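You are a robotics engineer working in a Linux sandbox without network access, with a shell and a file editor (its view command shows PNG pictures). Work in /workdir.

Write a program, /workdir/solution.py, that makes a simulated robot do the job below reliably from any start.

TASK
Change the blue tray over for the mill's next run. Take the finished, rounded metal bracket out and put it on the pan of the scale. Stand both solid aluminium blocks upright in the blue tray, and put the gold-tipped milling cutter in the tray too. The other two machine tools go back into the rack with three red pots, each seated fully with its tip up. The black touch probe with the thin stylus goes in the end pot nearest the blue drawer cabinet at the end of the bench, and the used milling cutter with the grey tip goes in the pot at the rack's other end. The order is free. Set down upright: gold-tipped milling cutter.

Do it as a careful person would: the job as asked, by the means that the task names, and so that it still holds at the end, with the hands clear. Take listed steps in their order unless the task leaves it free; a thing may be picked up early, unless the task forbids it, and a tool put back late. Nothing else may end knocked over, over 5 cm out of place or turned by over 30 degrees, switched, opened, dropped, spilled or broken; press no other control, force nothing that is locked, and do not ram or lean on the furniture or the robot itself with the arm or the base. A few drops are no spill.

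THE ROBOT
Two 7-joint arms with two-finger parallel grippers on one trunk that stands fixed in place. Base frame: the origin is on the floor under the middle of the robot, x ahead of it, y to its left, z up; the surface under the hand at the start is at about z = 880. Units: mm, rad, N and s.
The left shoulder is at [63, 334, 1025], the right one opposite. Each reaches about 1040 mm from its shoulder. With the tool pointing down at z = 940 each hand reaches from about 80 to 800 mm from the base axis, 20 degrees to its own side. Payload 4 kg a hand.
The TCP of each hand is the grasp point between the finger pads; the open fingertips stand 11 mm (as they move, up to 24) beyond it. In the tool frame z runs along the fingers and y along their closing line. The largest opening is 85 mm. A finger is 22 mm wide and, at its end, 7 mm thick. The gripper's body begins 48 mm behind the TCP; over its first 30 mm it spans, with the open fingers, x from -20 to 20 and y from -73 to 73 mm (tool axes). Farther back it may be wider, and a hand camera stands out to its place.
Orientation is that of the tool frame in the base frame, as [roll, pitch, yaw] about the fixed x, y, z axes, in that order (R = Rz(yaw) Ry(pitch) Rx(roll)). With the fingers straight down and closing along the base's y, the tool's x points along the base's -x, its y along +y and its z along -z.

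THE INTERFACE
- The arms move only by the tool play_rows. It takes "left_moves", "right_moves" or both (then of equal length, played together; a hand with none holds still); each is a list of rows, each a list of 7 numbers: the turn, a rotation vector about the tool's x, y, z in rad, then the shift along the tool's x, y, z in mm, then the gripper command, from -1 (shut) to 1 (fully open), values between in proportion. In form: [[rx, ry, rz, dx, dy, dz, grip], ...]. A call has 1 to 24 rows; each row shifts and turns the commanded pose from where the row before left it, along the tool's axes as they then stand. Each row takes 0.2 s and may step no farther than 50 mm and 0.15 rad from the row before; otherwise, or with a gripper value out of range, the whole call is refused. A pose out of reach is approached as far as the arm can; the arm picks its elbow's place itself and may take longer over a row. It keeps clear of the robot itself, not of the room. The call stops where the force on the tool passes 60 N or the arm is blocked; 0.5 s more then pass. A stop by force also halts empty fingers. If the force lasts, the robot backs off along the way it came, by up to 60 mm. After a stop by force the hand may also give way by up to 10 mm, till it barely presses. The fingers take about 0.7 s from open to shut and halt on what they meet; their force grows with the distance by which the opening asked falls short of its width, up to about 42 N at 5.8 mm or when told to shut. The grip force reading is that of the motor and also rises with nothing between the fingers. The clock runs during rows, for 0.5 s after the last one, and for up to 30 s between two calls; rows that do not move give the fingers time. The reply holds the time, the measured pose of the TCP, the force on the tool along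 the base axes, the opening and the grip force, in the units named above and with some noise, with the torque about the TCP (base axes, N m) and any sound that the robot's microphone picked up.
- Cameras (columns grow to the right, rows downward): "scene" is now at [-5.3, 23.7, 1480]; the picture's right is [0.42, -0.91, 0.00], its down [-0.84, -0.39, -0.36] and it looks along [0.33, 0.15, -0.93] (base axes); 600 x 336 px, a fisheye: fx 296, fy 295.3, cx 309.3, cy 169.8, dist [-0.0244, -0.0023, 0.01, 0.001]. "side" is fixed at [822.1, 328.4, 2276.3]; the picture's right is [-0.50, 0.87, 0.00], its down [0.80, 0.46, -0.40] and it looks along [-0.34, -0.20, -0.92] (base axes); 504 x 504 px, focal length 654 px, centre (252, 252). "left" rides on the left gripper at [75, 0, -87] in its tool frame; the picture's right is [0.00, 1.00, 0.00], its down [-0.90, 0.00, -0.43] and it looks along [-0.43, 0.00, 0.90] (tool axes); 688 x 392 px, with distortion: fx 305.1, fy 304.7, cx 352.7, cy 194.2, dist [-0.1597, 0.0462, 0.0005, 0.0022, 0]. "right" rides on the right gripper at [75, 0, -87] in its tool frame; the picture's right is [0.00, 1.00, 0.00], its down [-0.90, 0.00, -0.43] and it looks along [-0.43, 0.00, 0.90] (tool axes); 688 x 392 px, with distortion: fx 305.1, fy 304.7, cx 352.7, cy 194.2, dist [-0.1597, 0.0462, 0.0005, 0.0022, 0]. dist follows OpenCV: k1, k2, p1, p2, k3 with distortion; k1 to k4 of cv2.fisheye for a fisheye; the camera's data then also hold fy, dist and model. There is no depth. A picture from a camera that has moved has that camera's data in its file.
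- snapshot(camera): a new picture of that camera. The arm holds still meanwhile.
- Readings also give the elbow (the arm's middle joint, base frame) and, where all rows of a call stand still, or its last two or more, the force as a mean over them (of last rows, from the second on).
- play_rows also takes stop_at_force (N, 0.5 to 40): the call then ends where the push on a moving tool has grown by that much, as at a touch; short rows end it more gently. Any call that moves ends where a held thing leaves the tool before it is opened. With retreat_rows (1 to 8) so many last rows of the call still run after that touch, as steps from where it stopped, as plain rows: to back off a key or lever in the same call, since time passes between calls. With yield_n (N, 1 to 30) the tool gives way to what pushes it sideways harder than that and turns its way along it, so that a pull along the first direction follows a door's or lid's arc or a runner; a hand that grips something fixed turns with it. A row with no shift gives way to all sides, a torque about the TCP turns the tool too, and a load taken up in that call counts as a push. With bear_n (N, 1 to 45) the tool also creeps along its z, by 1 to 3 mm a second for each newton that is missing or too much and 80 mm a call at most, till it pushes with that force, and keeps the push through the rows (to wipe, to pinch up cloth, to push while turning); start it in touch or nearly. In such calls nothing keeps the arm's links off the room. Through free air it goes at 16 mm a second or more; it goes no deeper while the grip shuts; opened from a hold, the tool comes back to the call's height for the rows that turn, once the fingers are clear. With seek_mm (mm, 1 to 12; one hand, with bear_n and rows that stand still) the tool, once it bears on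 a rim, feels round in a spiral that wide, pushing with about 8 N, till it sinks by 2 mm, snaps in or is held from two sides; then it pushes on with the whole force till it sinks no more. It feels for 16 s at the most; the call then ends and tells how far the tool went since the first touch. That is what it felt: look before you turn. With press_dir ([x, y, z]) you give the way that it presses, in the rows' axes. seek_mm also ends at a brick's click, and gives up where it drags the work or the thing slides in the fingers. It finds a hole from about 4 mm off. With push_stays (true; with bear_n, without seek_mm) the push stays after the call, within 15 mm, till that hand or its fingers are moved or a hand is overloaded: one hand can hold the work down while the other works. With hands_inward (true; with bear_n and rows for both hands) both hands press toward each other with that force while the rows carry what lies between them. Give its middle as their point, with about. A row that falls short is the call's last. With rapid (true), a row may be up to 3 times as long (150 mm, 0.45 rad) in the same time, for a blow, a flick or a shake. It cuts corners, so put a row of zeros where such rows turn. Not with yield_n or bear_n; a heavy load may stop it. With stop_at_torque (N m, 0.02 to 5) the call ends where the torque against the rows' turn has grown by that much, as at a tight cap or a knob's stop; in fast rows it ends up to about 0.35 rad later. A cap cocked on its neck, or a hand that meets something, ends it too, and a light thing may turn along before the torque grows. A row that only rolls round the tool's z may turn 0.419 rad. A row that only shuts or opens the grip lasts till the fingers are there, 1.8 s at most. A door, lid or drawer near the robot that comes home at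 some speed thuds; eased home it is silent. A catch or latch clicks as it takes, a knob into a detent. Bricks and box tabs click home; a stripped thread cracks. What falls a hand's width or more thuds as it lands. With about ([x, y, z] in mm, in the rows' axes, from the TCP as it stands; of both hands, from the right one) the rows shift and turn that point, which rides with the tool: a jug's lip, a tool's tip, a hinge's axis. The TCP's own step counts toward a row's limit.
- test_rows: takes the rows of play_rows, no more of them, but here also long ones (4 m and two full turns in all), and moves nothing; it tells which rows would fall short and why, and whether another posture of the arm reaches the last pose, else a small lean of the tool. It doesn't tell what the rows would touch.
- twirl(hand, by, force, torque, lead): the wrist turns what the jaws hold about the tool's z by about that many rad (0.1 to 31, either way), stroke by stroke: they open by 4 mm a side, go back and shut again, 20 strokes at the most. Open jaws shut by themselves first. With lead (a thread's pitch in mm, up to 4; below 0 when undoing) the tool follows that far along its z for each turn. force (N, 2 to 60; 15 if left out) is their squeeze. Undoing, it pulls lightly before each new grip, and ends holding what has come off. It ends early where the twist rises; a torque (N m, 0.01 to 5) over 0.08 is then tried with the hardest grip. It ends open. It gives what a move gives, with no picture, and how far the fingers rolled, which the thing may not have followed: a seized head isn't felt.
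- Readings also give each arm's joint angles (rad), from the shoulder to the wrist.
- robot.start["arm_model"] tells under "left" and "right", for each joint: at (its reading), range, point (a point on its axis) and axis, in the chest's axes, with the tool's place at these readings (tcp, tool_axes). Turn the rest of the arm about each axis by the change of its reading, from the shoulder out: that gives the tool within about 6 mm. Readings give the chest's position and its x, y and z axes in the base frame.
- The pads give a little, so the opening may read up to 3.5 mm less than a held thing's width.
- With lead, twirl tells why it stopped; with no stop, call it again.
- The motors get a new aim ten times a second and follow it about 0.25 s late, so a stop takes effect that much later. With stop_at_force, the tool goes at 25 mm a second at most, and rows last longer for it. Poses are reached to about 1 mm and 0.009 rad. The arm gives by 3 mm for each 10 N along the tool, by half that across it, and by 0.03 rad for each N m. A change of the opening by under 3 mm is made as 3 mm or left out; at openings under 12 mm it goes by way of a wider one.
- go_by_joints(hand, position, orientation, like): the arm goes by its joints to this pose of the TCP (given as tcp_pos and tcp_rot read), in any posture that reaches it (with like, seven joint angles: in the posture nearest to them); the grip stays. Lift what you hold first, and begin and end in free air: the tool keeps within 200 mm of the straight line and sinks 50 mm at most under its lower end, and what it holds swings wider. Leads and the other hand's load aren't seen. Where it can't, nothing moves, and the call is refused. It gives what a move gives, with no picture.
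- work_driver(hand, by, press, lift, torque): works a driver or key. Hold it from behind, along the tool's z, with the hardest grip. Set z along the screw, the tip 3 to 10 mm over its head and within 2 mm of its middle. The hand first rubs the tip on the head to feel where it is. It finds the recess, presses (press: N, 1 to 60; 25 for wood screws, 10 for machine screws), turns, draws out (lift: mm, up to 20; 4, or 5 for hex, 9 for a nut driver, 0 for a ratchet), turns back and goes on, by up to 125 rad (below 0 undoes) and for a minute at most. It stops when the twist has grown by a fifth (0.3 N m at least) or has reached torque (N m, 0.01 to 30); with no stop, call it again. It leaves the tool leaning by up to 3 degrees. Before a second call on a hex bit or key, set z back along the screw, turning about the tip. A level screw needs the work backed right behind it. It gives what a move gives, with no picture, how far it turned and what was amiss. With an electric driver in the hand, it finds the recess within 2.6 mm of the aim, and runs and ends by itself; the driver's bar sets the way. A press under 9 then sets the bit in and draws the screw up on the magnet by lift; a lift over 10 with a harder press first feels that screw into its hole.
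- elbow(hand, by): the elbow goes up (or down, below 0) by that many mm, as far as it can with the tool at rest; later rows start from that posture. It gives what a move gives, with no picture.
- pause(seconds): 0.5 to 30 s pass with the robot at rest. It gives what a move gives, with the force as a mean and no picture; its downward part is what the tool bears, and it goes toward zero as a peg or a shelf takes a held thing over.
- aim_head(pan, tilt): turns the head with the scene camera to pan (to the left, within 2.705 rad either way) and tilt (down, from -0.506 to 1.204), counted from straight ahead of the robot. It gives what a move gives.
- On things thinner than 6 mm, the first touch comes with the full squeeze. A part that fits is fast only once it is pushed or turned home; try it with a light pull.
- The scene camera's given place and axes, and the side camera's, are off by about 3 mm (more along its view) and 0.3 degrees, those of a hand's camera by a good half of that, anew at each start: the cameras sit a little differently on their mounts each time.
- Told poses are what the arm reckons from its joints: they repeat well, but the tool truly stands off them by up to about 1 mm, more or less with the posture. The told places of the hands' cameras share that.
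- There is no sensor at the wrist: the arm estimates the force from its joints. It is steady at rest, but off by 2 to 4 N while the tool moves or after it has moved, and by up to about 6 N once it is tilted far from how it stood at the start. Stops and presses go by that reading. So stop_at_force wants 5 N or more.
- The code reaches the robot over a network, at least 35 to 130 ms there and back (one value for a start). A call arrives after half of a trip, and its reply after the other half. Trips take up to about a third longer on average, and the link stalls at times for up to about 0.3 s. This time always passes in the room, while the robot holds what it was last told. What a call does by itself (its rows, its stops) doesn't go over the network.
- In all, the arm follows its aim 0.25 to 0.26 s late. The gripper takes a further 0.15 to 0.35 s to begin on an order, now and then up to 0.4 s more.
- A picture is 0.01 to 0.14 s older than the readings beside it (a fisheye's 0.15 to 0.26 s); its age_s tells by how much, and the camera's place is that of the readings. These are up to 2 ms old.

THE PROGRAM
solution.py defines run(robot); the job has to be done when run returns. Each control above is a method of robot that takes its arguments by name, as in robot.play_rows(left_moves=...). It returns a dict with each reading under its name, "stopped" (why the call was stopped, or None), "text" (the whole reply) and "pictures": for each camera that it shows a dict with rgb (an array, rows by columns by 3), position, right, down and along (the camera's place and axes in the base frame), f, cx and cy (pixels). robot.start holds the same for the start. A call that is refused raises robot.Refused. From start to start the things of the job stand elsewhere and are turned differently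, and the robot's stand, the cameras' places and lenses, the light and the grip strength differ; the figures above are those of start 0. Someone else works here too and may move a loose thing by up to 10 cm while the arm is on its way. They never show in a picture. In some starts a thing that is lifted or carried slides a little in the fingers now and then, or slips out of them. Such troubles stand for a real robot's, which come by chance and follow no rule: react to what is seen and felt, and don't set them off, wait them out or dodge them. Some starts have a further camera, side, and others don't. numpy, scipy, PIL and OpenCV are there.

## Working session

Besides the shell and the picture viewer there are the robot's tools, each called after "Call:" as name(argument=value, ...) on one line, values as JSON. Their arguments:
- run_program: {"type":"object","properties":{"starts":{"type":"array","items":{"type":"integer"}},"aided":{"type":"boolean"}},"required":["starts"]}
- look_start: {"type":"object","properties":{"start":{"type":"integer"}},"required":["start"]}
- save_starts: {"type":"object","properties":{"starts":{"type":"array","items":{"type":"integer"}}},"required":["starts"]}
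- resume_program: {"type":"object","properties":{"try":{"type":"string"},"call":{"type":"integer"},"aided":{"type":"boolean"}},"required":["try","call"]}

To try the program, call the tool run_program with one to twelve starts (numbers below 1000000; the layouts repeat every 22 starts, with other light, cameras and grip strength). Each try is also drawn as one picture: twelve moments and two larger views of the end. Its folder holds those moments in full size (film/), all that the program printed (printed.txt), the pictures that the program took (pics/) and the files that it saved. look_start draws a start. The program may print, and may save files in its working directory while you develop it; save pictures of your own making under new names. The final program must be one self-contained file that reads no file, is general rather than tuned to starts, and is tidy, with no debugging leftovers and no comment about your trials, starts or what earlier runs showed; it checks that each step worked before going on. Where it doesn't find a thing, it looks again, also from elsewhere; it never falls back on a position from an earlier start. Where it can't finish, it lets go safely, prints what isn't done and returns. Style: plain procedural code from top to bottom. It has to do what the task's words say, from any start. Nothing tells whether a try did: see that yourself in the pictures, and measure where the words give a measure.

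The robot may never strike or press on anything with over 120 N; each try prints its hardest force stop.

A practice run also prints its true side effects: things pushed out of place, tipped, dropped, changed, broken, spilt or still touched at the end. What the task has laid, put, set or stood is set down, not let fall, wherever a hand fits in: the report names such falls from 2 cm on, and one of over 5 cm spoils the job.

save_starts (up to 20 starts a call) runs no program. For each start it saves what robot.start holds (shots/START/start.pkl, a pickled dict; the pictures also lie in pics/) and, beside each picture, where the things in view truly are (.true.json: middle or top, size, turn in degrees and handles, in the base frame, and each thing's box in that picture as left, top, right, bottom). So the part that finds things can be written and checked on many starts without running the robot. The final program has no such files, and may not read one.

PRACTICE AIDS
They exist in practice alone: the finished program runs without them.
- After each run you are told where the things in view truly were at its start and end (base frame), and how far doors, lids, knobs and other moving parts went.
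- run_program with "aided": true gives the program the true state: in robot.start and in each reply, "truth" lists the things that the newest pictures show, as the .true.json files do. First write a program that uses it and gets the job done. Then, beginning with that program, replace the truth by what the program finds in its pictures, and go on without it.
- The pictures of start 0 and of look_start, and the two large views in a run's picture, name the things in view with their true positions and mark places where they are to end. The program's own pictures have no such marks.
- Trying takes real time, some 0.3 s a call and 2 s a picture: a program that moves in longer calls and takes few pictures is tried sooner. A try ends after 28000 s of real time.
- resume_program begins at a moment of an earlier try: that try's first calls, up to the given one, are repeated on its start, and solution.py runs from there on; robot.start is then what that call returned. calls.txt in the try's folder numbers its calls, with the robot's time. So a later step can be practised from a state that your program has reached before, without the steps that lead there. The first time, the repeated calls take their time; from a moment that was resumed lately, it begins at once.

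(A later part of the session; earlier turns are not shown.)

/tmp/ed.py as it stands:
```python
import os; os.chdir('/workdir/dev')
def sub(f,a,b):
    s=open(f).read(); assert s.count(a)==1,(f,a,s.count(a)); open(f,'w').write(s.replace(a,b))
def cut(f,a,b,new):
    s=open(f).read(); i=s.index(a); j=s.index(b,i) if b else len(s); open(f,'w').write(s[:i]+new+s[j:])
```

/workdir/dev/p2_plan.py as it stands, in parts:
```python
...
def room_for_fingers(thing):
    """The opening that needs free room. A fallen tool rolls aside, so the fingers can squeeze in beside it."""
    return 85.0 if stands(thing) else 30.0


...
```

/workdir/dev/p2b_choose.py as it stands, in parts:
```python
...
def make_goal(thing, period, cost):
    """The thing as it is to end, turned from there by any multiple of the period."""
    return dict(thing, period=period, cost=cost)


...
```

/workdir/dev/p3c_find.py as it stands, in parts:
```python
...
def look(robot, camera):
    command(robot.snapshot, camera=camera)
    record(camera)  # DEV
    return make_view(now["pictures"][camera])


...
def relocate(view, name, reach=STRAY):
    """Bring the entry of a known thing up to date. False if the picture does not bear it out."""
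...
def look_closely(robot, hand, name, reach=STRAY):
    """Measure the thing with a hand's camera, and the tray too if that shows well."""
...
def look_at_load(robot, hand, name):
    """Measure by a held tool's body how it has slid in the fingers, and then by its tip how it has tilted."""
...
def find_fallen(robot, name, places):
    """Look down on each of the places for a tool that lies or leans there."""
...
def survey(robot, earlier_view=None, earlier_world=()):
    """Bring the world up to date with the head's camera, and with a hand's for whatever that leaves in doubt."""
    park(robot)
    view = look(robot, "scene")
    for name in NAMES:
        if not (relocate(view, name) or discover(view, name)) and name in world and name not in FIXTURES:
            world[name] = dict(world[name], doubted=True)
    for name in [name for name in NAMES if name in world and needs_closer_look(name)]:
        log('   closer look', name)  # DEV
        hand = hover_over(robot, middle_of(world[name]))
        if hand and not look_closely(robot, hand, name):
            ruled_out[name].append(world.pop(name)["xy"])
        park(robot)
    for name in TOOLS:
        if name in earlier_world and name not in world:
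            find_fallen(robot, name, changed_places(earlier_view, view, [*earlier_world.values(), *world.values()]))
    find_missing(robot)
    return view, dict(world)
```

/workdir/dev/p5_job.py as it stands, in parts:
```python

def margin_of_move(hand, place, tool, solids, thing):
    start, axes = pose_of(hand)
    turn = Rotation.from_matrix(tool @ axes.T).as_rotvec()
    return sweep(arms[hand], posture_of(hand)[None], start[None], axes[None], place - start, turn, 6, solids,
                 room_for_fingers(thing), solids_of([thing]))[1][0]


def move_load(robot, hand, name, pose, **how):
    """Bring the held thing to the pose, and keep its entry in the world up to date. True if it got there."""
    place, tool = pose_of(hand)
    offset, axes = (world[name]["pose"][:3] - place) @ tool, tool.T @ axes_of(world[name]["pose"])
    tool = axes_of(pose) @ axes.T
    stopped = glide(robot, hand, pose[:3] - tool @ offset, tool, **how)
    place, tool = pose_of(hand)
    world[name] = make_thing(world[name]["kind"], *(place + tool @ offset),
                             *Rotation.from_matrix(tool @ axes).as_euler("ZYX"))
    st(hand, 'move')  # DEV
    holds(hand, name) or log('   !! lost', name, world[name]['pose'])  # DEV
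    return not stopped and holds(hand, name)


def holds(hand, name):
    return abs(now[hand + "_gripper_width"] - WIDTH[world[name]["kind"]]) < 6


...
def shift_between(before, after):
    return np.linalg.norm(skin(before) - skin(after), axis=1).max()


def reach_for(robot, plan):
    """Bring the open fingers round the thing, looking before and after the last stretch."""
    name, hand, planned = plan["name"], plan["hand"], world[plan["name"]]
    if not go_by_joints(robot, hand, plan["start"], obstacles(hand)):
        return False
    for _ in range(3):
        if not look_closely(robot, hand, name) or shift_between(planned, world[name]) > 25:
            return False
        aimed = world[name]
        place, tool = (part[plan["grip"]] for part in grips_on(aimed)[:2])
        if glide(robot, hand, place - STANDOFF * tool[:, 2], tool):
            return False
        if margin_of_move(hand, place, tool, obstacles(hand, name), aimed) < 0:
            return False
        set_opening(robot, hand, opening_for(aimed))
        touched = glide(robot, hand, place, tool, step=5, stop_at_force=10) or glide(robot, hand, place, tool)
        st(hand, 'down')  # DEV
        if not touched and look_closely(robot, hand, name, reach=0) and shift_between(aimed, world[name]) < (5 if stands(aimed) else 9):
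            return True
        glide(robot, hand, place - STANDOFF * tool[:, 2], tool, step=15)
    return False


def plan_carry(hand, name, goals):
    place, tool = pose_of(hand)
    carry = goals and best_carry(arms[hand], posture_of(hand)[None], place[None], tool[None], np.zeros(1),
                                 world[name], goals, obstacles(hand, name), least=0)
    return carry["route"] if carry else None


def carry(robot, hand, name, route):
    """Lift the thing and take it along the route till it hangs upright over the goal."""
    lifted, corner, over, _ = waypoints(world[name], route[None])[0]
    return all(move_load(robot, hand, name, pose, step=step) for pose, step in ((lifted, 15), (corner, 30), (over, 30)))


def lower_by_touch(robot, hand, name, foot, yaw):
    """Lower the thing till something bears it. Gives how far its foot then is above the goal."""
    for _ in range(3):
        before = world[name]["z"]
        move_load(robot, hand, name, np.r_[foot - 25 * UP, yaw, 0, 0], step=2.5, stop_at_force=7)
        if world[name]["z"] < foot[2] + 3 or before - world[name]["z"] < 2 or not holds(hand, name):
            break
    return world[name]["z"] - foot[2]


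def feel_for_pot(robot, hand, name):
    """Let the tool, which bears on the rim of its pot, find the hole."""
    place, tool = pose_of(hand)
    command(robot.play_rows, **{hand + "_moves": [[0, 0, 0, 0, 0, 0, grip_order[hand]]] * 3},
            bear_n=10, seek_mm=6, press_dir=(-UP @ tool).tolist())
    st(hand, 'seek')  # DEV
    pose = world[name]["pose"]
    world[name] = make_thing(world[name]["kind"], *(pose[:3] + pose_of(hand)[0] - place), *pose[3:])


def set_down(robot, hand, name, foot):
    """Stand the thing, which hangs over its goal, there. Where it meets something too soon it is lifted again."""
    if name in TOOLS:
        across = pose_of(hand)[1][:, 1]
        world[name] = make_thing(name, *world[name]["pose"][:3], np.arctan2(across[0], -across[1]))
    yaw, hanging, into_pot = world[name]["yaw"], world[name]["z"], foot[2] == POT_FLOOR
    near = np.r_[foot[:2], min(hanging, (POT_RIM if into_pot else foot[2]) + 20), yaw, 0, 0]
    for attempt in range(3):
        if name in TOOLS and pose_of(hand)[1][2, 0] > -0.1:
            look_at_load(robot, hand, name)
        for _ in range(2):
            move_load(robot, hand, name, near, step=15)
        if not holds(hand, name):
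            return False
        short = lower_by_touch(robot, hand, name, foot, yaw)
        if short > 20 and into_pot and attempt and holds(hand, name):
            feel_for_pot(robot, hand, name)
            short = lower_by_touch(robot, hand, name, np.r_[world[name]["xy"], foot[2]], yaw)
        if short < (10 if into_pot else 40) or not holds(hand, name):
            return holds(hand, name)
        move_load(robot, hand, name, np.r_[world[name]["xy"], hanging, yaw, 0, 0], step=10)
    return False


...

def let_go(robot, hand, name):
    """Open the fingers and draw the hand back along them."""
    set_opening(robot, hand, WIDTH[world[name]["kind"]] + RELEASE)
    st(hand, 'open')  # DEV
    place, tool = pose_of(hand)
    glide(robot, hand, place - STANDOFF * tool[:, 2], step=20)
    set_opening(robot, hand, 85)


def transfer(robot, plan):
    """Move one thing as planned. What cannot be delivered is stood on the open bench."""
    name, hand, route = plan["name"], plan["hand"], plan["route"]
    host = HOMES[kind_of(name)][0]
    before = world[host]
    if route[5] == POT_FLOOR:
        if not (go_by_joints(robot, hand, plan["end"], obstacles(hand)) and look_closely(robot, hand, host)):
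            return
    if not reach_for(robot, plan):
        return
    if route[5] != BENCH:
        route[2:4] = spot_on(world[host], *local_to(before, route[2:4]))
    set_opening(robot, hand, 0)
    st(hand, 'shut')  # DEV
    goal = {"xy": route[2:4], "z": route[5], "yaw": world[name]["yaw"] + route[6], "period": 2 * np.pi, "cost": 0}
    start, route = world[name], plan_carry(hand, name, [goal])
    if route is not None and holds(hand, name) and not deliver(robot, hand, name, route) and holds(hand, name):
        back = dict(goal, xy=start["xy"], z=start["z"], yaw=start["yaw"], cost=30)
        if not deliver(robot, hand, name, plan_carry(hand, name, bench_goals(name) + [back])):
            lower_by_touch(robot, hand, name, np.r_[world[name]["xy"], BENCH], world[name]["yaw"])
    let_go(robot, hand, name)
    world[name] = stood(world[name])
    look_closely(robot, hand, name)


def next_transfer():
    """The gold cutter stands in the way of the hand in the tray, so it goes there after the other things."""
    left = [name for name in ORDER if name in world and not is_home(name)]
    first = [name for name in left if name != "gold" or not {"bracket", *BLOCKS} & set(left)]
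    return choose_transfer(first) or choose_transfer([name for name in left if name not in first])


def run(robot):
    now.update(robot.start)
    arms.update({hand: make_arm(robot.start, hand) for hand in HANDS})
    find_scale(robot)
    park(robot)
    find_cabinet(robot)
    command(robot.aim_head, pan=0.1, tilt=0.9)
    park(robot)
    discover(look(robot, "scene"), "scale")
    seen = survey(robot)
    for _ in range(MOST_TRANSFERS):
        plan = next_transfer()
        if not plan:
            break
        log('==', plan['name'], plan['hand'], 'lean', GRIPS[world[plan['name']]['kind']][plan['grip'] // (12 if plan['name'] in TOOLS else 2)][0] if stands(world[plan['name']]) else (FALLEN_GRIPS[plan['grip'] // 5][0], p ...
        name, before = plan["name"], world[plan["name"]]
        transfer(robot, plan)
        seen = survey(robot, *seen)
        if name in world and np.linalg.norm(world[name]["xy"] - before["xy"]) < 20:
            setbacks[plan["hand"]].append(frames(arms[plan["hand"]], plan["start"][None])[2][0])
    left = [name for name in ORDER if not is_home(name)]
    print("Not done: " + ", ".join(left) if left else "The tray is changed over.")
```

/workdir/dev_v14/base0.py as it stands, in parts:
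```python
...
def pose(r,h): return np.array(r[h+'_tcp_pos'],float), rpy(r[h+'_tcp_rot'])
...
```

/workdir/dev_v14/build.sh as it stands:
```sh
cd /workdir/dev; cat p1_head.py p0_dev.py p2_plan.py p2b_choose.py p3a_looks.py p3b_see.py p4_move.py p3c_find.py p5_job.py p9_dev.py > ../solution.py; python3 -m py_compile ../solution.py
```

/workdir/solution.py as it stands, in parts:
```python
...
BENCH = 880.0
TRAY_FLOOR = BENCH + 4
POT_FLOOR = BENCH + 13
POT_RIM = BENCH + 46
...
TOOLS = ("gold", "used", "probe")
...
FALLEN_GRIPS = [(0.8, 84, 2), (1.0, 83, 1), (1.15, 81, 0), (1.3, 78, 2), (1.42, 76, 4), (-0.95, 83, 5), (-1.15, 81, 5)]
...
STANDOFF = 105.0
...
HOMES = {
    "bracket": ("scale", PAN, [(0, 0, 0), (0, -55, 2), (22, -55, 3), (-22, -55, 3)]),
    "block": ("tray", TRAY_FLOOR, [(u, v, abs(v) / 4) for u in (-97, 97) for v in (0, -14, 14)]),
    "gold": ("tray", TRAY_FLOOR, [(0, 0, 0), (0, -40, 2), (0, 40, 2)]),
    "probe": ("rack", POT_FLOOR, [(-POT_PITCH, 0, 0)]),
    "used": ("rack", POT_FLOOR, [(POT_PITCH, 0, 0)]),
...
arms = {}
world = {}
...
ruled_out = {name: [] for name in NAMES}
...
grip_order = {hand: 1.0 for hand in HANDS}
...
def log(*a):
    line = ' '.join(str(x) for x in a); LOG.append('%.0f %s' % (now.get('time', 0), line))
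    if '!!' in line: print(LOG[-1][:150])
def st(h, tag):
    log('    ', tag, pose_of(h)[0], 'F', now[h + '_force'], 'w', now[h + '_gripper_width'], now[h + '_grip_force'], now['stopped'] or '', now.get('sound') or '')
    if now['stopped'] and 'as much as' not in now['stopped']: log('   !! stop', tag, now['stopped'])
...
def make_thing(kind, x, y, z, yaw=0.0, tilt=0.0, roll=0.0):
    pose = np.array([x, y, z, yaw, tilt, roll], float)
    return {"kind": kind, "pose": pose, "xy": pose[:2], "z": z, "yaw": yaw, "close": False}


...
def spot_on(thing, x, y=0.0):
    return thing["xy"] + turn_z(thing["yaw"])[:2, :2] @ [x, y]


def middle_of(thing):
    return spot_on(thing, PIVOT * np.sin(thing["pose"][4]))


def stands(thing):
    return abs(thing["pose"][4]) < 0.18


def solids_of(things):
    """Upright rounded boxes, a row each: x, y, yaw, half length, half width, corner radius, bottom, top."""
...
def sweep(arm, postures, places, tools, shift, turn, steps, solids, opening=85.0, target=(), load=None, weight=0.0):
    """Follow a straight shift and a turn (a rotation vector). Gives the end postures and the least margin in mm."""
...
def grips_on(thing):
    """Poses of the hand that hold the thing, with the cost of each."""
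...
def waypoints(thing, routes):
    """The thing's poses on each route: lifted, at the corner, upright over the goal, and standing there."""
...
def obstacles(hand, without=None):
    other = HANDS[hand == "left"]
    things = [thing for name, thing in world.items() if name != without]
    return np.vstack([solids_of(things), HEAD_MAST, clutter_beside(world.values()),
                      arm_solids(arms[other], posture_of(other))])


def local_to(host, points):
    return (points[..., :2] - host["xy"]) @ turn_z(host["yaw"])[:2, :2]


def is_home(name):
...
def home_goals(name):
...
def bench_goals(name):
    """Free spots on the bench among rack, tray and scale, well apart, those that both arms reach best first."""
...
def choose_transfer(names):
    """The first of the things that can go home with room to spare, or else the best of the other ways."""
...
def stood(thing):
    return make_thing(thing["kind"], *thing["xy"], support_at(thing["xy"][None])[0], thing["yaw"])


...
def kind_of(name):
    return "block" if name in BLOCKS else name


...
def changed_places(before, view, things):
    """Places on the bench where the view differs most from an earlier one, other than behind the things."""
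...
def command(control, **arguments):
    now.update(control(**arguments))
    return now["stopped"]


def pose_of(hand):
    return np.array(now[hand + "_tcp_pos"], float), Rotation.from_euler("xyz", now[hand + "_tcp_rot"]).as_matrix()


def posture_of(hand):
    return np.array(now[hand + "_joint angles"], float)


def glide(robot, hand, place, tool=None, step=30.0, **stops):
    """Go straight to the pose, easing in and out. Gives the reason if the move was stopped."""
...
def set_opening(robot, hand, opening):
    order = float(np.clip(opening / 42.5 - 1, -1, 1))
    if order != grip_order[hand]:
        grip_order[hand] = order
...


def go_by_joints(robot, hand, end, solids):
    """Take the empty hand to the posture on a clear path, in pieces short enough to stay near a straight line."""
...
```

```bash
cd /tmp; cat > e24.py <<'E'
from ed import *
cut('p5_job.py','def reach_for','def plan_carry','''def fingers_round(robot, hand, name, place, tool):
    """Go the last stretch to the thing, minding any touch, and see that it is still there."""
    aimed = world[name]
    set_opening(robot, hand, 85 if stands(aimed) else 53)
    touched = glide(robot, hand, place, tool, step=5, stop_at_force=10) or glide(robot, hand, place, tool)
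    st(hand, 'down')  # DEV
    if touched or not stands(aimed):
        return np.linalg.norm(pose_of(hand)[0] - place) < 4
    return look_closely(robot, hand, name, reach=0) and shift_between(aimed, world[name]) < (5 if name in TOOLS else 9)


def reach_for(robot, plan):
    """Bring the open fingers round the thing, after measuring it from close by."""
    name, hand, planned = plan["name"], plan["hand"], world[plan["name"]]
    if not go_by_joints(robot, hand, plan["start"], obstacles(hand)):
        return False
    for _ in range(3 if stands(planned) else 1):
        if not look_closely(robot, hand, name) or shift_between(planned, world[name]) > 25:
            return False
        place, tool = (part[plan["grip"]] for part in grips_on(world[name])[:2])
        above = place - STANDOFF * tool[:, 2]
        if glide(robot, hand, above, tool) or margin_of_move(hand, place, tool, name) < (0 if stands(planned) else -4):
            return False
        if fingers_round(robot, hand, name, place, tool):
            return True
        glide(robot, hand, above, tool, step=15)
        set_opening(robot, hand, 85)
    return False


''')
sub('p5_job.py','''    if touched or not stands(aimed):
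        return np.linalg.norm(pose_of(hand)[0] - place) < 4
    return look_closely(robot, hand, name, reach=0) and shift_between(aimed, world[name]) < (5 if name in TOOLS else 9)
''','''    if not stands(aimed):
        return np.linalg.norm(pose_of(hand)[0] - place) < 6
    seen = not touched and look_closely(robot, hand, name, reach=0)
    return seen and shift_between(aimed, world[name]) < (5 if name in TOOLS else 9)
''')
cut('p3c_find.py','def margin_of_move','def move_load','''def margin_of_move(hand, place, tool, name):
    (start, axes), thing = pose_of(hand), world[name]
    turn = Rotation.from_matrix(tool @ axes.T).as_rotvec()
    return sweep(arms[hand], posture_of(hand)[None], start[None], axes[None], place - start, turn, 6,
                 obstacles(hand, name), room_for_fingers(thing), solids_of([thing]))[1][0]


''') if 'def margin_of_move' in open('p3c_find.py').read() else cut('p5_job.py','def margin_of_move','def move_load','''def margin_of_move(hand, place, tool, name):
    (start, axes), thing = pose_of(hand), world[name]
    turn = Rotation.from_matrix(tool @ axes.T).as_rotvec()
    return sweep(arms[hand], posture_of(hand)[None], start[None], axes[None], place - start, turn, 6,
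                 obstacles(hand, name), room_for_fingers(thing), solids_of([thing]))[1][0]


''')
cut('p5_job.py','def carry(robot','def feel_for_pot','''def carry(robot, hand, name, route):
    """Lift the thing and take it along the route till it hangs over the goal."""
    poses = waypoints(world[name], route[None])[0, 1:4]
    return all(move_load(robot, hand, name, pose, step=step) for pose, step in zip(poses, (15, 30, 30)))


def at_height(pose, z):
    return np.r_[pose[:2], z, pose[3:]]


def lower_by_touch(robot, hand, name, end):
    """Lower the thing till something bears it. Gives how far it then is above the pose where it is to end."""
    for _ in range(3):
        before = world[name]["z"]
        move_load(robot, hand, name, at_height(end, end[2] - 25), step=2.5, stop_at_force=7)
        if world[name]["z"] < end[2] + 3 or before - world[name]["z"] < 2 or not holds(hand, name):
            break
    return world[name]["z"] - end[2]


''')
cut('p5_job.py','def set_down','def let_go','''def set_down(robot, hand, name, end):
    """Set down the thing, which hangs over its goal. Where it meets something too soon it is lifted again."""
    upright_tool, into_pot, hanging = name in TOOLS and not end[4], end[2] == POT_FLOOR, world[name]["z"]
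    if upright_tool:
        across = pose_of(hand)[1][:, 1]
        end = np.r_[end[:3], np.arctan2(across[0], -across[1]), 0, 0]
        world[name] = make_thing(name, *world[name]["pose"][:3], end[3])
    near = at_height(end, min(hanging, (POT_RIM if into_pot else end[2]) + 20))
    for attempt in range(3):
        if upright_tool and pose_of(hand)[1][2, 0] > -0.1:
            look_at_load(robot, hand, name)
        for _ in range(2):
            move_load(robot, hand, name, near, step=15)
        if not holds(hand, name):
            return False
        short = lower_by_touch(robot, hand, name, end)
        if short > 20 and into_pot and attempt and holds(hand, name):
            feel_for_pot(robot, hand, name)
            short = lower_by_touch(robot, hand, name, np.r_[world[name]["xy"], end[2:]])
        if short < (10 if into_pot else 40) or not holds(hand, name):
            return holds(hand, name)
        move_load(robot, hand, name, np.r_[world[name]["xy"], hanging, end[3:]], step=10)
    return False


def deliver(robot, hand, name, route):
    """Carry the thing along the route and set it down at the end, following the tray if that has been moved."""
    for _ in range(3):
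        if route is None or not carry(robot, hand, name, route):
            return False
        if route[5] == TRAY_FLOOR:
            before = world["tray"]
            relocate(look(robot, "scene"), "tray")
            if world["tray"] is not before:
                log('   !! tray moved')  # DEV
                route = plan_carry(hand, name, home_goals(name))
                continue
        return set_down(robot, hand, name, route[3:9])
    return False


''')
cut('p5_job.py','def transfer(','def next_transfer','''def transfer(robot, plan):
    """Move one thing as planned. What cannot be delivered is put on the open bench, or back where it was."""
    name, hand, end = plan["name"], plan["hand"], plan["route"][3:9]
    host = HOMES[kind_of(name)][0]
    before = world[host]
    if end[2] == POT_FLOOR:
        if not (go_by_joints(robot, hand, plan["end"], obstacles(hand)) and look_closely(robot, hand, host)):
            return
    if not reach_for(robot, plan):
        return
    if end[2] == HOMES[kind_of(name)][1]:
        end[:2] = spot_on(world[host], *local_to(before, end))
    set_opening(robot, hand, 0)
    st(hand, 'shut')  # DEV
    start, route = world[name], plan_carry(hand, name, [make_goal(make_thing(kind_of(name), *end), 2 * np.pi, 0)])
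    if route is not None and holds(hand, name) and not deliver(robot, hand, name, route) and holds(hand, name):
        spots = bench_goals(name) + [make_goal(start, 2 * np.pi, 30)]
        if not deliver(robot, hand, name, plan_carry(hand, name, spots)):
            lower_by_touch(robot, hand, name, at_height(world[name]["pose"], BENCH))
    let_go(robot, hand, name)
    if stands(world[name]):
        world[name] = stood(world[name])
    look_closely(robot, hand, name)


''')
sub('p5_job.py',"(FALLEN_GRIPS[plan['grip'] // 5][0], plan['grip'] % 5), plan['route']","(FALLEN_GRIPS[plan['grip'] // 20], plan['grip'] % 20), plan['route']")
sub('p3c_find.py','''            find_fallen(robot, name, changed_places(earlier_view, view, [*earlier_world.values(), *world.values()]))
''','''            places = changed_places(earlier_view, view, [*earlier_world.values(), *world.values()])
            find_fallen(robot, name, places + [middle_of(earlier_world[name]), ruled_out[name][-1]])
''')
open('p8_drop.py','w').write('''

true_carry, dropped = carry, set()
def carry(robot, hand, name, route):
    if name not in TOOLS or name in dropped or not stands(world[name]): return true_carry(robot, hand, name, route)
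    dropped.add(name)
    rng = np.random.default_rng(int(world['tray']['xy'].sum() * 100) + len(dropped))
    _, lifted, corner, over, _ = waypoints(world[name], route[None])[0]
    move_load(robot, hand, name, lifted, step=15)
    s = rng.uniform(0.1, 2)
    if s > 1: move_load(robot, hand, name, corner)
    p = lifted + s * (corner - lifted) if s < 1 else corner + (s - 1) * (over - corner)
    a = lifted if s < 1 else corner
    d = (p - a)[:3]; d = d / np.linalg.norm(d)
    p[4] = -0.1; p[:3] -= 60 * d
    move_load(robot, hand, name, p)
    grip_order[hand] = 0.3
    command(robot.play_rows, **{hand + '_moves': [[0, 0, 0, *(25 * d @ pose_of(hand)[1]).tolist(), 0.3]] * 4})
    log('   !! dropped', name, p[:3])
    return False
def next_transfer():
    return choose_transfer([n for n in ('used', 'probe') if n in world and not is_home(n)])
MOST_TRANSFERS = 10
''')
E
python3 e24.py; cd /workdir; sh dev/build.sh; cat dev/p8_drop.py >> solution.py; grep -n 'margin_of_move\|opening_for' solution.py; awk 'length>120 && !/DEV/' dev/p[1-5]*.py | grep -v "^ *\(pic\|DATA\|f =\)" | cut -c1-60
```

```text
1235:def margin_of_move(hand, place, tool, name):
1288:        if glide(robot, hand, above, tool) or margin_of_move(hand, place, tool, name) < (0 if stands(planned) else -4):
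    """Whether the entry is in doubt, or rests on the head's
```

Call:
run_program(starts=[221,223,225,226], aided=true)

```text
start 221: the program ran to its end; ended at 1174 s after 382 calls; force stops 6, the hardest at 71 N; side effects: none; picture: runs/017_start221/film.png
truly, at the start (base frame, mm): milled bracket middle [470.0, -83.0, 932.0], turned 90.0 degrees; parts scale pan top [480.0, 447.0, 985.0], turned 90.0 degrees; aluminium block middle [214.0, 128.0, 930.0], turned -85.0 degrees; parts tray top [470.0, -83.0, 884.0], turned 92.0 degrees; aluminium block middle [456.0, 148.0, 930.0], turned 0.0 degrees; used milling cutter middle [704.0, -9.0, 951.0], turned 100.0 degrees; right tool rack pot top [240.0, -30.0, 892.0], turned 90.0 degrees; touch probe middle [634.0, 192.0, 958.0], turned 151.0 degrees; left tool rack pot top [240.0, -270.0, 892.0], turned 90.0 degrees; gold-tipped milling cutter middle [240.0, -150.0, 964.0], turned 90.0 degrees; parts tray middle [470.0, -83.0, 910.0], turned 92.0 degrees; parts scale middle [500.0, 447.0, 1090.0], turned 90.0 degrees; oil brush middle [280.0, -500.0, 979.0], turned 90.0 degrees
truly, at the end (base frame, mm): milled bracket middle [489.0, -92.0, 932.0], turned 91.0 degrees; parts scale pan top [480.0, 447.0, 985.0], turned 90.0 degrees; aluminium block middle [207.0, 128.0, 930.0], turned -90.0 degrees; parts tray top [464.0, -90.0, 884.0], turned 93.0 degrees; aluminium block middle [456.0, 148.0, 930.0], turned 0.0 degrees; used milling cutter middle [239.0, -31.0, 964.0], turned 108.0 degrees; right tool rack pot top [240.0, -30.0, 892.0], turned 90.0 degrees; touch probe middle [315.0, 171.0, 905.0], turned 173.0 degrees; left tool rack pot top [240.0, -270.0, 892.0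], turned 90.0 degrees; gold-tipped milling cutter middle [240.0, -150.0, 964.0], turned 90.0 degrees; oil brush middle [280.0, -500.0, 979.0], turned 90.0 degrees; measuring jug middle [300.0, -700.0, 952.0], turned 110.0 degrees; brush pot middle [280.0, -500.0, 935.0], turned 90.0 degrees; lid middle [310.0, -910.0, 1063.0], turned 90.0 degrees
truly, parts that move: height gauge slider slides from 0 (shut) to 160 (open) mm: 2.3 at the start, 2.3 to 2.3 on the way, 2.3 at the end; parts scale tare button slides from 0 (shut) to 2 (open) mm: -0 at the start, -0 to -0 on the way, -0 at the end
142    !! dropped used [464.68 -20.02 972.  ]
271    !! dropped probe [ 394.43  -90.04 1012.  ]
317      !! fallen probe score 0.36 share 0.95 [ 406.56 -101.67  925.33    1.56    1.77    0.  ] err [ -0.44 -77.67  73.33]
489    !! stop move stopped in row 14 (left hand): the held thing left the tool; the commanded pose is now the measured one
489    !! lost probe [ 321.42  227.02 1057.74    1.72    1.32    3.1 ]
555      !! fallen probe score 0.50 share 1.00 [289.96  52.06 922.02   1.71   1.78   0.  ] err [ 11.96 -76.94  75.02]
690    !! stop move stopped in row 10 (right hand): the force on the tool passed its limit at 68 N (the readings are from after the stop); the command
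692    !! stop move stopped in row 8 (right hand): the force on the tool passed its limit at 71 N (the readings are from after the stop); the commande
698    !! stop move stopped in row 10 (right hand): the force on the tool passed its limit at 67 N (the readings are from after the stop); the command
700    !! stop move stopped in row 8 (right hand): the force on the tool passed its limit at 66 N (the readings are from after the stop); the commande
706    !! stop move stopped in row 10 (right hand): the force on the tool passed its limit at 65 N (the readings are from after the stop); the command
708    !! stop move stopped in row 8 (right hand): the force on the tool passed its limit at 65 N (the readings are from after the stop); the commande
717    !! stop move stopped in row 7 (right hand): the held thing left the tool; the commanded pose is now the measured one
717    !! lost probe [ 286.54   66.84 1058.69   -1.45    1.4     3.14]
734    !! lost probe [286.98  62.83 902.4   -1.42   1.4   -3.11]
802      !! fallen probe score 0.24 share 0.82 [253.37 -11.68 955.62  -1.35   2.06   0.  ] err [ -53.63 -156.68  108.62]
836      !! fallen probe score 0.53 share 1.00 [284.41 217.52 921.91  -1.25   1.78   0.  ] err [-22.59  72.52  74.91]
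1024      !! fallen probe score 0.12 share 1.00 [ 426.47  399.28 1036.5    -1.84    1.87    0.  ] err [111.47 228.28 189.5 ]
1051      !! fallen probe score 0.23 share 1.00 [290.97 222.9  896.79   0.14   0.82   0.  ] err [-24.03  51.9   49.79]
1072    !! missing ['probe']
1084    !! missing ['probe']
1107    !! missing ['probe']
1121    !! missing ['probe']
1139    !! missing ['probe']
1158    !! missing ['probe']
Not done: bracket, first block, second block, probe, gold
sim 1174 s, real 1651 s, 53 pictures usl usl prr prr prl prl prr prl prr

start 223: the program ran to its end; ended at 780 s after 292 calls; force stops 0; side effects: none; picture: runs/017_start223/film.png
truly, at the start (base frame, mm): milled bracket middle [470.0, 2.0, 932.0], turned 90.0 degrees; parts scale pan top [480.0, 532.0, 985.0], turned 90.0 degrees; aluminium block middle [289.0, 268.0, 930.0], turned -32.0 degrees; parts tray top [470.0, 2.0, 884.0], turned 92.0 degrees; aluminium block middle [446.0, 236.0, 930.0], turned 94.0 degrees; used milling cutter middle [694.0, 55.0, 951.0], turned -5.0 degrees; right tool rack pot top [240.0, 20.0, 892.0], turned 90.0 degrees; touch probe middle [550.0, 254.0, 958.0], turned -143.0 degrees; left tool rack pot top [240.0, -220.0, 892.0], turned 90.0 degrees; gold-tipped milling cutter middle [240.0, -100.0, 964.0], turned 90.0 degrees; parts tray middle [470.0, 2.0, 910.0], turned 92.0 degrees; parts scale middle [500.0, 532.0, 1090.0], turned 90.0 degrees; oil brush middle [280.0, -450.0, 979.0], turned 90.0 degrees
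truly, at the end (base frame, mm): milled bracket middle [488.0, -1.0, 932.0], turned 78.0 degrees; parts scale pan top [480.0, 532.0, 985.0], turned 90.0 degrees; aluminium block middle [289.0, 268.0, 930.0], turned -32.0 degrees; parts tray top [466.0, 1.0, 884.0], turned 93.0 degrees; aluminium block middle [446.0, 236.0, 930.0], turned 94.0 degrees; used milling cutter middle [287.0, 142.0, 906.0], turned 174.0 degrees; right tool rack pot top [240.0, 20.0, 892.0], turned 90.0 degrees; touch probe middle [240.0, -220.0, 971.0], turned 86.0 degrees; left tool rack pot top [240.0, -220.0, 892.0], turned 90.0 degrees; gold-tipped milling cutter middle [240.0, -100.0, 964.0], turned 90.0 degrees; measuring jug middle [300.0, -650.0, 952.0], turned 110.0 degrees; oil brush middle [280.0, -450.0, 979.0], turned 90.0 degrees; lid middle [310.0, -860.0, 1063.0], turned 90.0 degrees; brush pot middle [280.0, -450.0, 935.0], turned 90.0 degrees; coolant concentrate bottle middle [310.0, -860.0, 974.0], turned 90.0 degrees
truly, parts that move: height gauge slider slides from 0 (shut) to 160 (open) mm: 2.3 at the start, 2.3 to 2.3 on the way, 2.3 at the end; parts scale tare button slides from 0 (shut) to 2 (open) mm: -0 at the start, -0 to -0 on the way, -0 at the end
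141    !! dropped used [682.54  54.54 988.  ]
191      !! fallen used score 0.30 share 1.00 [802.49  72.86 902.05  -3.     1.28   0.  ] err [12.49  2.86 51.05]
353    !! dropped probe [ 426.59   67.93 1067.  ]
402      !! fallen probe score 0.29 share 1.00 [314.89  80.14 925.3    1.96   1.82   0.  ] err [-77.11  39.14  52.3 ]
438      !! fallen probe score 0.39 share 0.95 [455.7   54.87 903.23  -2.95   0.99   0.  ] err [63.7  13.87 30.23]
571      !! fallen probe score 0.35 share 1.00 [223.05 199.6  892.39  -0.93   0.57   0.  ] err [-27.95  36.6   22.39]
689    !! stop move stopped in row 6 (left hand): the held thing left the tool; the commanded pose is now the measured one
689    !! lost probe [244.19 416.05 942.4   -1.04  -0.     0.01]
Not done: bracket, first block, second block, used, gold
sim 780 s, real 1025 s, 47 pictures usl usr prl prr prl prl prl

start 225: the program ran to its end; ended at 1873 s after 567 calls; force stops 0; side effects: none; picture: runs/017_start225/film.png
truly, at the start (base frame, mm): milled bracket middle [572.0, -100.0, 932.0], turned 90.0 degrees; parts scale pan top [582.0, 430.0, 985.0], turned 90.0 degrees; aluminium block middle [239.0, 239.0, 930.0], turned 119.0 degrees; parts tray top [572.0, -100.0, 884.0], turned 92.0 degrees; aluminium block middle [372.0, 53.0, 930.0], turned -76.0 degrees; used milling cutter middle [737.0, 4.0, 951.0], turned -99.0 degrees; right tool rack pot top [240.0, 20.0, 892.0], turned 90.0 degrees; touch probe middle [637.0, 146.0, 958.0], turned -170.0 degrees; left tool rack pot top [240.0, -220.0, 892.0], turned 90.0 degrees; gold-tipped milling cutter middle [240.0, -100.0, 964.0], turned 90.0 degrees; oil brush middle [280.0, -450.0, 979.0], turned 90.0 degrees; brush pot middle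 [280.0, -450.0, 935.0], turned 90.0 degrees; oil dish middle [450.0, -430.0, 898.0], turned 90.0 degrees; measuring jug middle [300.0, -650.0, 952.0], turned 110.0 degrees; parts tray middle [572.0, -100.0, 910.0], turned 92.0 degrees; parts scale middle [602.0, 430.0, 1090.0], turned 90.0 degrees
truly, at the end (base frame, mm): milled bracket middle [573.0, -102.0, 932.0], turned 89.0 degrees; parts scale pan top [582.0, 430.0, 985.0], turned 90.0 degrees; aluminium block middle [239.0, 239.0, 930.0], turned 119.0 degrees; parts tray top [574.0, -99.0, 884.0], turned 92.0 degrees; aluminium block middle [372.0, 53.0, 930.0], turned -76.0 degrees; used milling cutter middle [612.0, -17.0, 915.0], turned -134.0 degrees; right tool rack pot top [240.0, 20.0, 892.0], turned 90.0 degrees; touch probe middle [391.0, -122.0, 905.0], turned -13.0 degrees; left tool rack pot top [240.0, -220.0, 892.0], turned 90.0 degrees; gold-tipped milling cutter middle [240.0, -100.0, 964.0], turned 90.0 degrees; measuring jug middle [300.0, -650.0, 952.0], turned 110.0 degrees; oil brush middle [280.0, -450.0, 979.0], turned 90.0 degrees; lid middle [310.0, -860.0, 1063.0], turned 90.0 degrees; brush pot middle [280.0, -450.0, 935.0], turned 90.0 degrees; coolant concentrate bottle middle [310.0, -860.0, 974.0], turned 90.0 degrees
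truly, parts that move: parts scale tare button slides from 0 (shut) to 2 (open) mm: -0 at the start, -0 to -0 on the way, -0 at the end; height gauge slider slides from 0 (shut) to 160 (open) mm: 2.3 at the start, 2.3 to 2.3 on the way, 2.3 at the end
140    !! dropped used [ 531.35    9.97 1012.  ]
188      !! fallen used score 0.30 share 0.99 [562.75  31.89 914.07  -0.77   1.53   0.  ] err [-49.25  48.89  43.07]
224      !! fallen used score 0.19 share 0.75 [633.14   8.39 937.97  -1.04   2.16   0.  ] err [21.14 25.39 66.97]
256      !! fallen used score 0.28 share 0.99 [561.58  33.29 915.33  -0.77   1.57   0.  ] err [-50.42  50.29  44.33]
284    !! missing ['used']
296    !! missing ['used']
318    !! missing ['used']
330    !! missing ['used']
352    !! missing ['used']
371    !! missing ['used']
440    !! dropped probe [ 299.8  -164.88 1012.  ]
487      !! fallen probe score 0.48 share 1.00 [367.13 -93.15 921.91   2.01   1.78   0.  ] err [ 34.13 -70.15  72.91]
627      !! fallen probe score 0.56 share 1.00 [ 401.2  -197.44  921.75    1.63    1.78    0.  ] err [  6.2  -78.44  75.75]
800      !! fallen probe score 0.55 share 1.00 [ 400.83 -197.58  921.59    1.66    1.78    0.  ] err [  8.83 -77.58  76.59]
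976      !! fallen probe score 0.55 share 1.00 [ 393.91 -204.97  921.7     1.56    1.78    0.  ] err [  0.91 -77.97  76.7 ]
1127      !! fallen probe score 0.55 share 1.00 [ 390.91 -203.77  921.76    1.56    1.78    0.  ] err [  0.91 -77.77  76.76]
1276      !! fallen probe score 0.21 share 1.00 [ 127.53 -601.78  900.81    1.55    1.13    0.  ] err [-262.47 -475.78   55.81]
1301      !! fallen probe score 0.54 share 1.00 [ 391.48 -204.61  921.75    1.57    1.78    0.  ] err [  1.48 -78.61  76.75]
1482      !! fallen probe score 0.56 share 1.00 [ 391.41 -201.92  921.38    1.57    1.77    0.  ] err [  2.41 -77.92  76.38]
1663      !! fallen probe score 0.23 share 1.00 [ 113.34 -550.81  918.3     1.4     1.7     0.  ] err [-278.66 -427.81   73.3 ]
1688      !! fallen probe score 0.56 share 1.00 [ 391.44 -201.51  921.7     1.54    1.78    0.  ] err [ -0.56 -78.51  76.7 ]
1849      !! fallen probe score 0.58 share 1.00 [ 390.73 -199.91  921.81    1.55    1.78    0.  ] err [ -0.27 -77.91  76.81]
Not done: bracket, first block, second block, used, probe, gold
sim 1872 s, real 2896 s, 74 pictures usl prr prr prr prl prr prr prr prl prr

start 226: the program ran to its end; ended at 603 s after 197 calls; force stops 0; side effects: none; picture: runs/017_start226/film.png
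truly, at the start (base frame, mm): milled bracket middle [470.0, -113.0, 932.0], turned 90.0 degrees; parts scale pan top [480.0, 417.0, 985.0], turned 90.0 degrees; aluminium block middle [279.0, 76.0, 930.0], turned 90.0 degrees; parts tray top [470.0, -113.0, 884.0], turned 92.0 degrees; aluminium block middle [468.0, 117.0, 930.0], turned 0.0 degrees; used milling cutter middle [642.0, -17.0, 951.0], turned -171.0 degrees; right tool rack pot top [240.0, -80.0, 892.0], turned 90.0 degrees; touch probe middle [616.0, 122.0, 958.0], turned -11.0 degrees; left tool rack pot top [240.0, -320.0, 892.0], turned 90.0 degrees; gold-tipped milling cutter middle [240.0, -200.0, 964.0], turned 90.0 degrees; parts tray middle [470.0, -113.0, 910.0], turned 92.0 degrees; parts scale middle [500.0, 417.0, 1090.0], turned 90.0 degrees
truly, at the end (base frame, mm): milled bracket middle [468.0, -118.0, 932.0], turned 94.0 degrees; parts scale pan top [480.0, 417.0, 985.0], turned 90.0 degrees; aluminium block middle [279.0, 76.0, 930.0], turned 90.0 degrees; aluminium block middle [468.0, 117.0, 930.0], turned 0.0 degrees; used milling cutter middle [240.0, -82.0, 964.0], turned 129.0 degrees; right tool rack pot top [240.0, -80.0, 892.0], turned 90.0 degrees; touch probe middle [239.0, 271.0, 906.0], turned -15.0 degrees; left tool rack pot top [240.0, -320.0, 892.0], turned 90.0 degrees; gold-tipped milling cutter middle [240.0, -200.0, 964.0], turned 90.0 degrees; oil brush middle [280.0, -550.0, 979.0], turned 90.0 degrees; brush pot middle [280.0, -550.0, 935.0], turned 90.0 degrees; measuring jug middle [300.0, -750.0, 952.0], turned 110.0 degrees; lid middle [310.0, -960.0, 1063.0], turned 90.0 degrees
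truly, parts that move: height gauge slider slides from 0 (shut) to 160 (open) mm: 2.3 at the start, 2.3 to 2.3 on the way, 2.3 at the end; parts scale tare button slides from 0 (shut) to 2 (open) mm: -0 at the start, -0 to -0 on the way, -0 at the end
138    !! dropped used [555.5 -31.2 972. ]
266    !! dropped probe [ 377.49 -157.97 1012.  ]
307      !! fallen probe score 0.45 share 1.00 [349.25 -52.51 909.48  -2.36   1.51   0.  ] err [57.25 55.49 40.48]
480      !! fallen probe score 0.53 share 1.00 [ 508.02 -301.94  921.91   -1.49    1.78    0.  ] err [-4.98 75.06 76.91]
Not done: bracket, first block, second block, probe, gold
sim 602 s, real 782 s, 32 pictures usl usl prr prr prr
```

```bash
cat > /tmp/lg.sh <<'E'
# lg.sh run from to name
awk -v a=$2 -v b=$3 '$1>=a && $1<=b' /workdir/runs/$1/log.txt | grep -v ' also \|closer look\|!! stop\|^[0-9]* *pic .* scene' | awk -v n="$4" '!/ (near|far|discover) / || $0 ~ n' | grep -v ' near ' | sed 's/stopped in row \([0-9]*\) ([a-z]* hand): \(.\{22\}\).*/STOP\1 \2/; s/  */ /g; s/\[ /[/g' | cut -c1-150
E
sh /tmp/lg.sh 017_start221 317 960 probe
```

```text
317 pic 23 right find_fallen probe
317 !! fallen probe score 0.36 share 0.95 [406.56 -101.67 925.33 1.56 1.77 0. ] err [-0.44 -77.67 73.33]
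343 == probe right lean ((2.3, 86), np.int64(2)) [323.67 79.85 1061. 240.78 261.38 925. 1.57 1.83 0. 19.43] merit -29
381 pic 24 right look_closely probe
381 far probe score 0.45 share 1.00 [405.8 -101.69 925.83 1.55 1.78 0. ] err [-1.2 -77.69 73.83]
415 == probe left lean ((1.6, 16), np.int64(2)) [360.79 72.34 1057. 315.78 246.38 925. -1.57 1.83 0. 21.3 ] merit -29
457 pic 26 left look_closely probe
457 far probe score 0.41 share 0.94 [407.06 -100.64 923.2 1.57 1.72 0. ] err [0.06 -75.64 71.2 ]
477 down [407.3 -82.4 933.6] F [-0.4, 1.9, 1.1] w 53.2 0.1 
479 shut [407.4 -82.4 933.7] F [-0.4, 2.1, 1.6] w 43.2 36.6 
482 move [407.4 -82.5 1066.5] F [-0.2, 1.6, -8.5] w 42.8 35.9 
486 move [380.5 72.8 1067.5] F [0.8, 1.1, -7.3] w 42.8 35.0 
489 move [324.8 208.2 1066.3] F [-0.4, -0.3, 0.7] w 16.8 1.6 STOP14 the held thing left th
489 !! lost probe [321.42 227.02 1057.74 1.72 1.32 3.1 ]
491 open [324.6 208.6 1065.9] F [-0.2, -0.1, 1.2] w 64.0 0.1 
495 pic 27 left look_closely probe
495 far probe score 0.29 share 0.89 [385.97 362.08 1029.61 1.62 1.54 0. ] err [107.97 233.08 182.61]
526 pic 29 left look_closely probe
526 far probe score 0.16 share 0.31 [355.91 304.61 899.97 1.6 1.05 0. ] err [77.91 175.61 52.97]
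555 pic 30 left find_fallen probe
555 !! fallen probe score 0.50 share 1.00 [289.96 52.06 922.02 1.71 1.78 0. ] err [11.96 -76.94 75.02]
581 == probe left lean ((2.2, 8), np.int64(0)) [265.37 194.22 1061. 240.78 336.38 925. 1.57 1.83 0. 22.43] merit -40
603 pic 31 left look_closely probe
603 far probe score 0.52 share 1.00 [289.33 52.96 921.62 1.72 1.78 0. ] err [11.33 -76.04 74.62]
640 == probe right lean ((2.2, 8), np.int64(0)) [265.06 194.67 1061. 240.78 336.38 925. 1.57 1.83 0. 22.44] merit -40
660 pic 33 right look_closely probe
660 far probe score 0.54 share 1.00 [288.55 51.45 921.38 1.71 1.77 0. ] err [10.55 -77.55 74.38]
680 shut [287.6 58.1 928.8] F [2.2, -2.8, 2.2] w 42.8 36.9 
683 move [288. 58.5 1067.1] F [0.5, -0.8, -10.0] w 42.4 36.6 
685 move [264.3 200.8 1068.4] F [2.1, -1.0, -8.5] w 42.4 36.5 
688 move [242.3 343.4 1068.3] F [1.5, -1.6, -8.3] w 42.4 36.5 
690 move [241.7 346.8 1027. ] F [2.8, 0.4, -5.8] w 42.4 36.4 STOP10 the force on the tool 
692 move [242.6 345.8 1026.8] F [1.7, -2.7, -4.3] w 42.4 36.2 STOP8 the force on the tool 
696 move [242.1 347.8 1066.7] F [1.9, -0.6, -8.9] w 42.4 36.0 
698 move [242.2 345.4 1028.7] F [1.5, -1.0, -5.0] w 42.4 36.4 STOP10 the force on the tool 
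700 move [241.6 350.1 1029.4] F [1.4, -1.0, -5.2] w 42.4 35.9 STOP8 the force on the tool 
704 move [241.6 351.2 1067.5] F [-0.9, -1.1, -9.7] w 42.0 35.0 
706 move [240. 351.2 1030.6] F [0.4, -3.0, -5.3] w 42.0 34.6 STOP10 the force on the tool 
708 move [239.6 356.5 1031. ] F [1.5, 0.8, -4.0] w 40.8 31.0 STOP8 the force on the tool 
712 move [239.6 358. 1067.8] F [0.3, -1.6, -9.0] w 40.0 34.0 
713 move [240.2 357.3 1064. ] F [0.4, -0.1, -8.7] w 40.0 34.1 
715 move [264.1 207. 1065.8] F [2.2, 2.4, -8.9] w 38.8 30.1 
717 move [285.7 73.3 1066.3] F [1.7, 1.8, 0.3] w 0.0 24.5 STOP7 the held thing left th
717 !! lost probe [286.54 66.84 1058.69 -1.45 1.4 3.14]
734 !! lost probe [286.98 62.83 902.4 -1.42 1.4 -3.11]
736 open [288.4 69.4 909.5] F [3.1, 0.9, -1.8] w 63.6 0.0 
740 pic 34 right look_closely probe
740 far probe score 0.20 share 0.28 [241.59 -10.4 933.76 -1.13 1.47 0. ] err [-65.41 -155.4 86.76]
770 pic 36 right look_closely probe
770 far probe score 0.24 share 0.53 [208.87 106.13 878.2 -1.47 1.17 0. ] err [-98.13 -38.87 31.2 ]
802 pic 37 right find_fallen probe
802 !! fallen probe score 0.24 share 0.82 [253.37 -11.68 955.62 -1.35 2.06 0. ] err [-53.63 -156.68 108.62]
836 pic 38 left find_fallen probe
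836 !! fallen probe score 0.53 share 1.00 [284.41 217.52 921.91 -1.25 1.78 0. ] err [-22.59 72.52 74.91]
858 == probe left lean ((1.6, 16), np.int64(4)) [300.1 231.95 1061. 315.78 246.38 925. -1.57 1.83 0. 17.18] merit -23
874 pic 39 left look_closely probe
874 far probe score 0.48 share 0.95 [284.67 216.74 919.61 -1.25 1.73 0. ] err [-22.33 71.74 72.61]
893 down [291.9 201.7 921.7] F [0.0, 1.4, 2.3] w 53.2 0.0 
895 shut [290.9 201.6 922.1] F [-2.1, 1.8, 5.0] w 42.8 36.6 
898 move [291.2 202.3 1062.8] F [1.9, 1.8, -7.2] w 42.8 36.1 
899 move [303.4 215.7 1063.1] F [-0.1, 0.7, -6.7] w 42.8 36.9 
900 move [316.8 228.9 1062.4] F [0.1, 1.4, -5.6] w 42.8 35.9 
903 move [317.3 230.9 946.2] F [0.0, 2.4, -5.6] w 42.8 36.5 
904 move [317.2 229.2 946.1] F [-0.3, 2.2, -6.2] w 42.8 36.1 
910 open [317.1 229.6 923.1] F [0.3, 1.9, 2.8] w 64.0 0.0 
914 pic 40 left look_closely probe
914 far probe score 0.34 share 0.38 [391.07 266.23 1001.45 1.54 1.38 0. ] err [76.07 95.23 154.45]
934 == probe right lean ((2.3, 86), np.int64(2)) [319.48 153.86 1061. 240.78 261.38 925. 1.57 1.83 0. 23.13] merit -17
```

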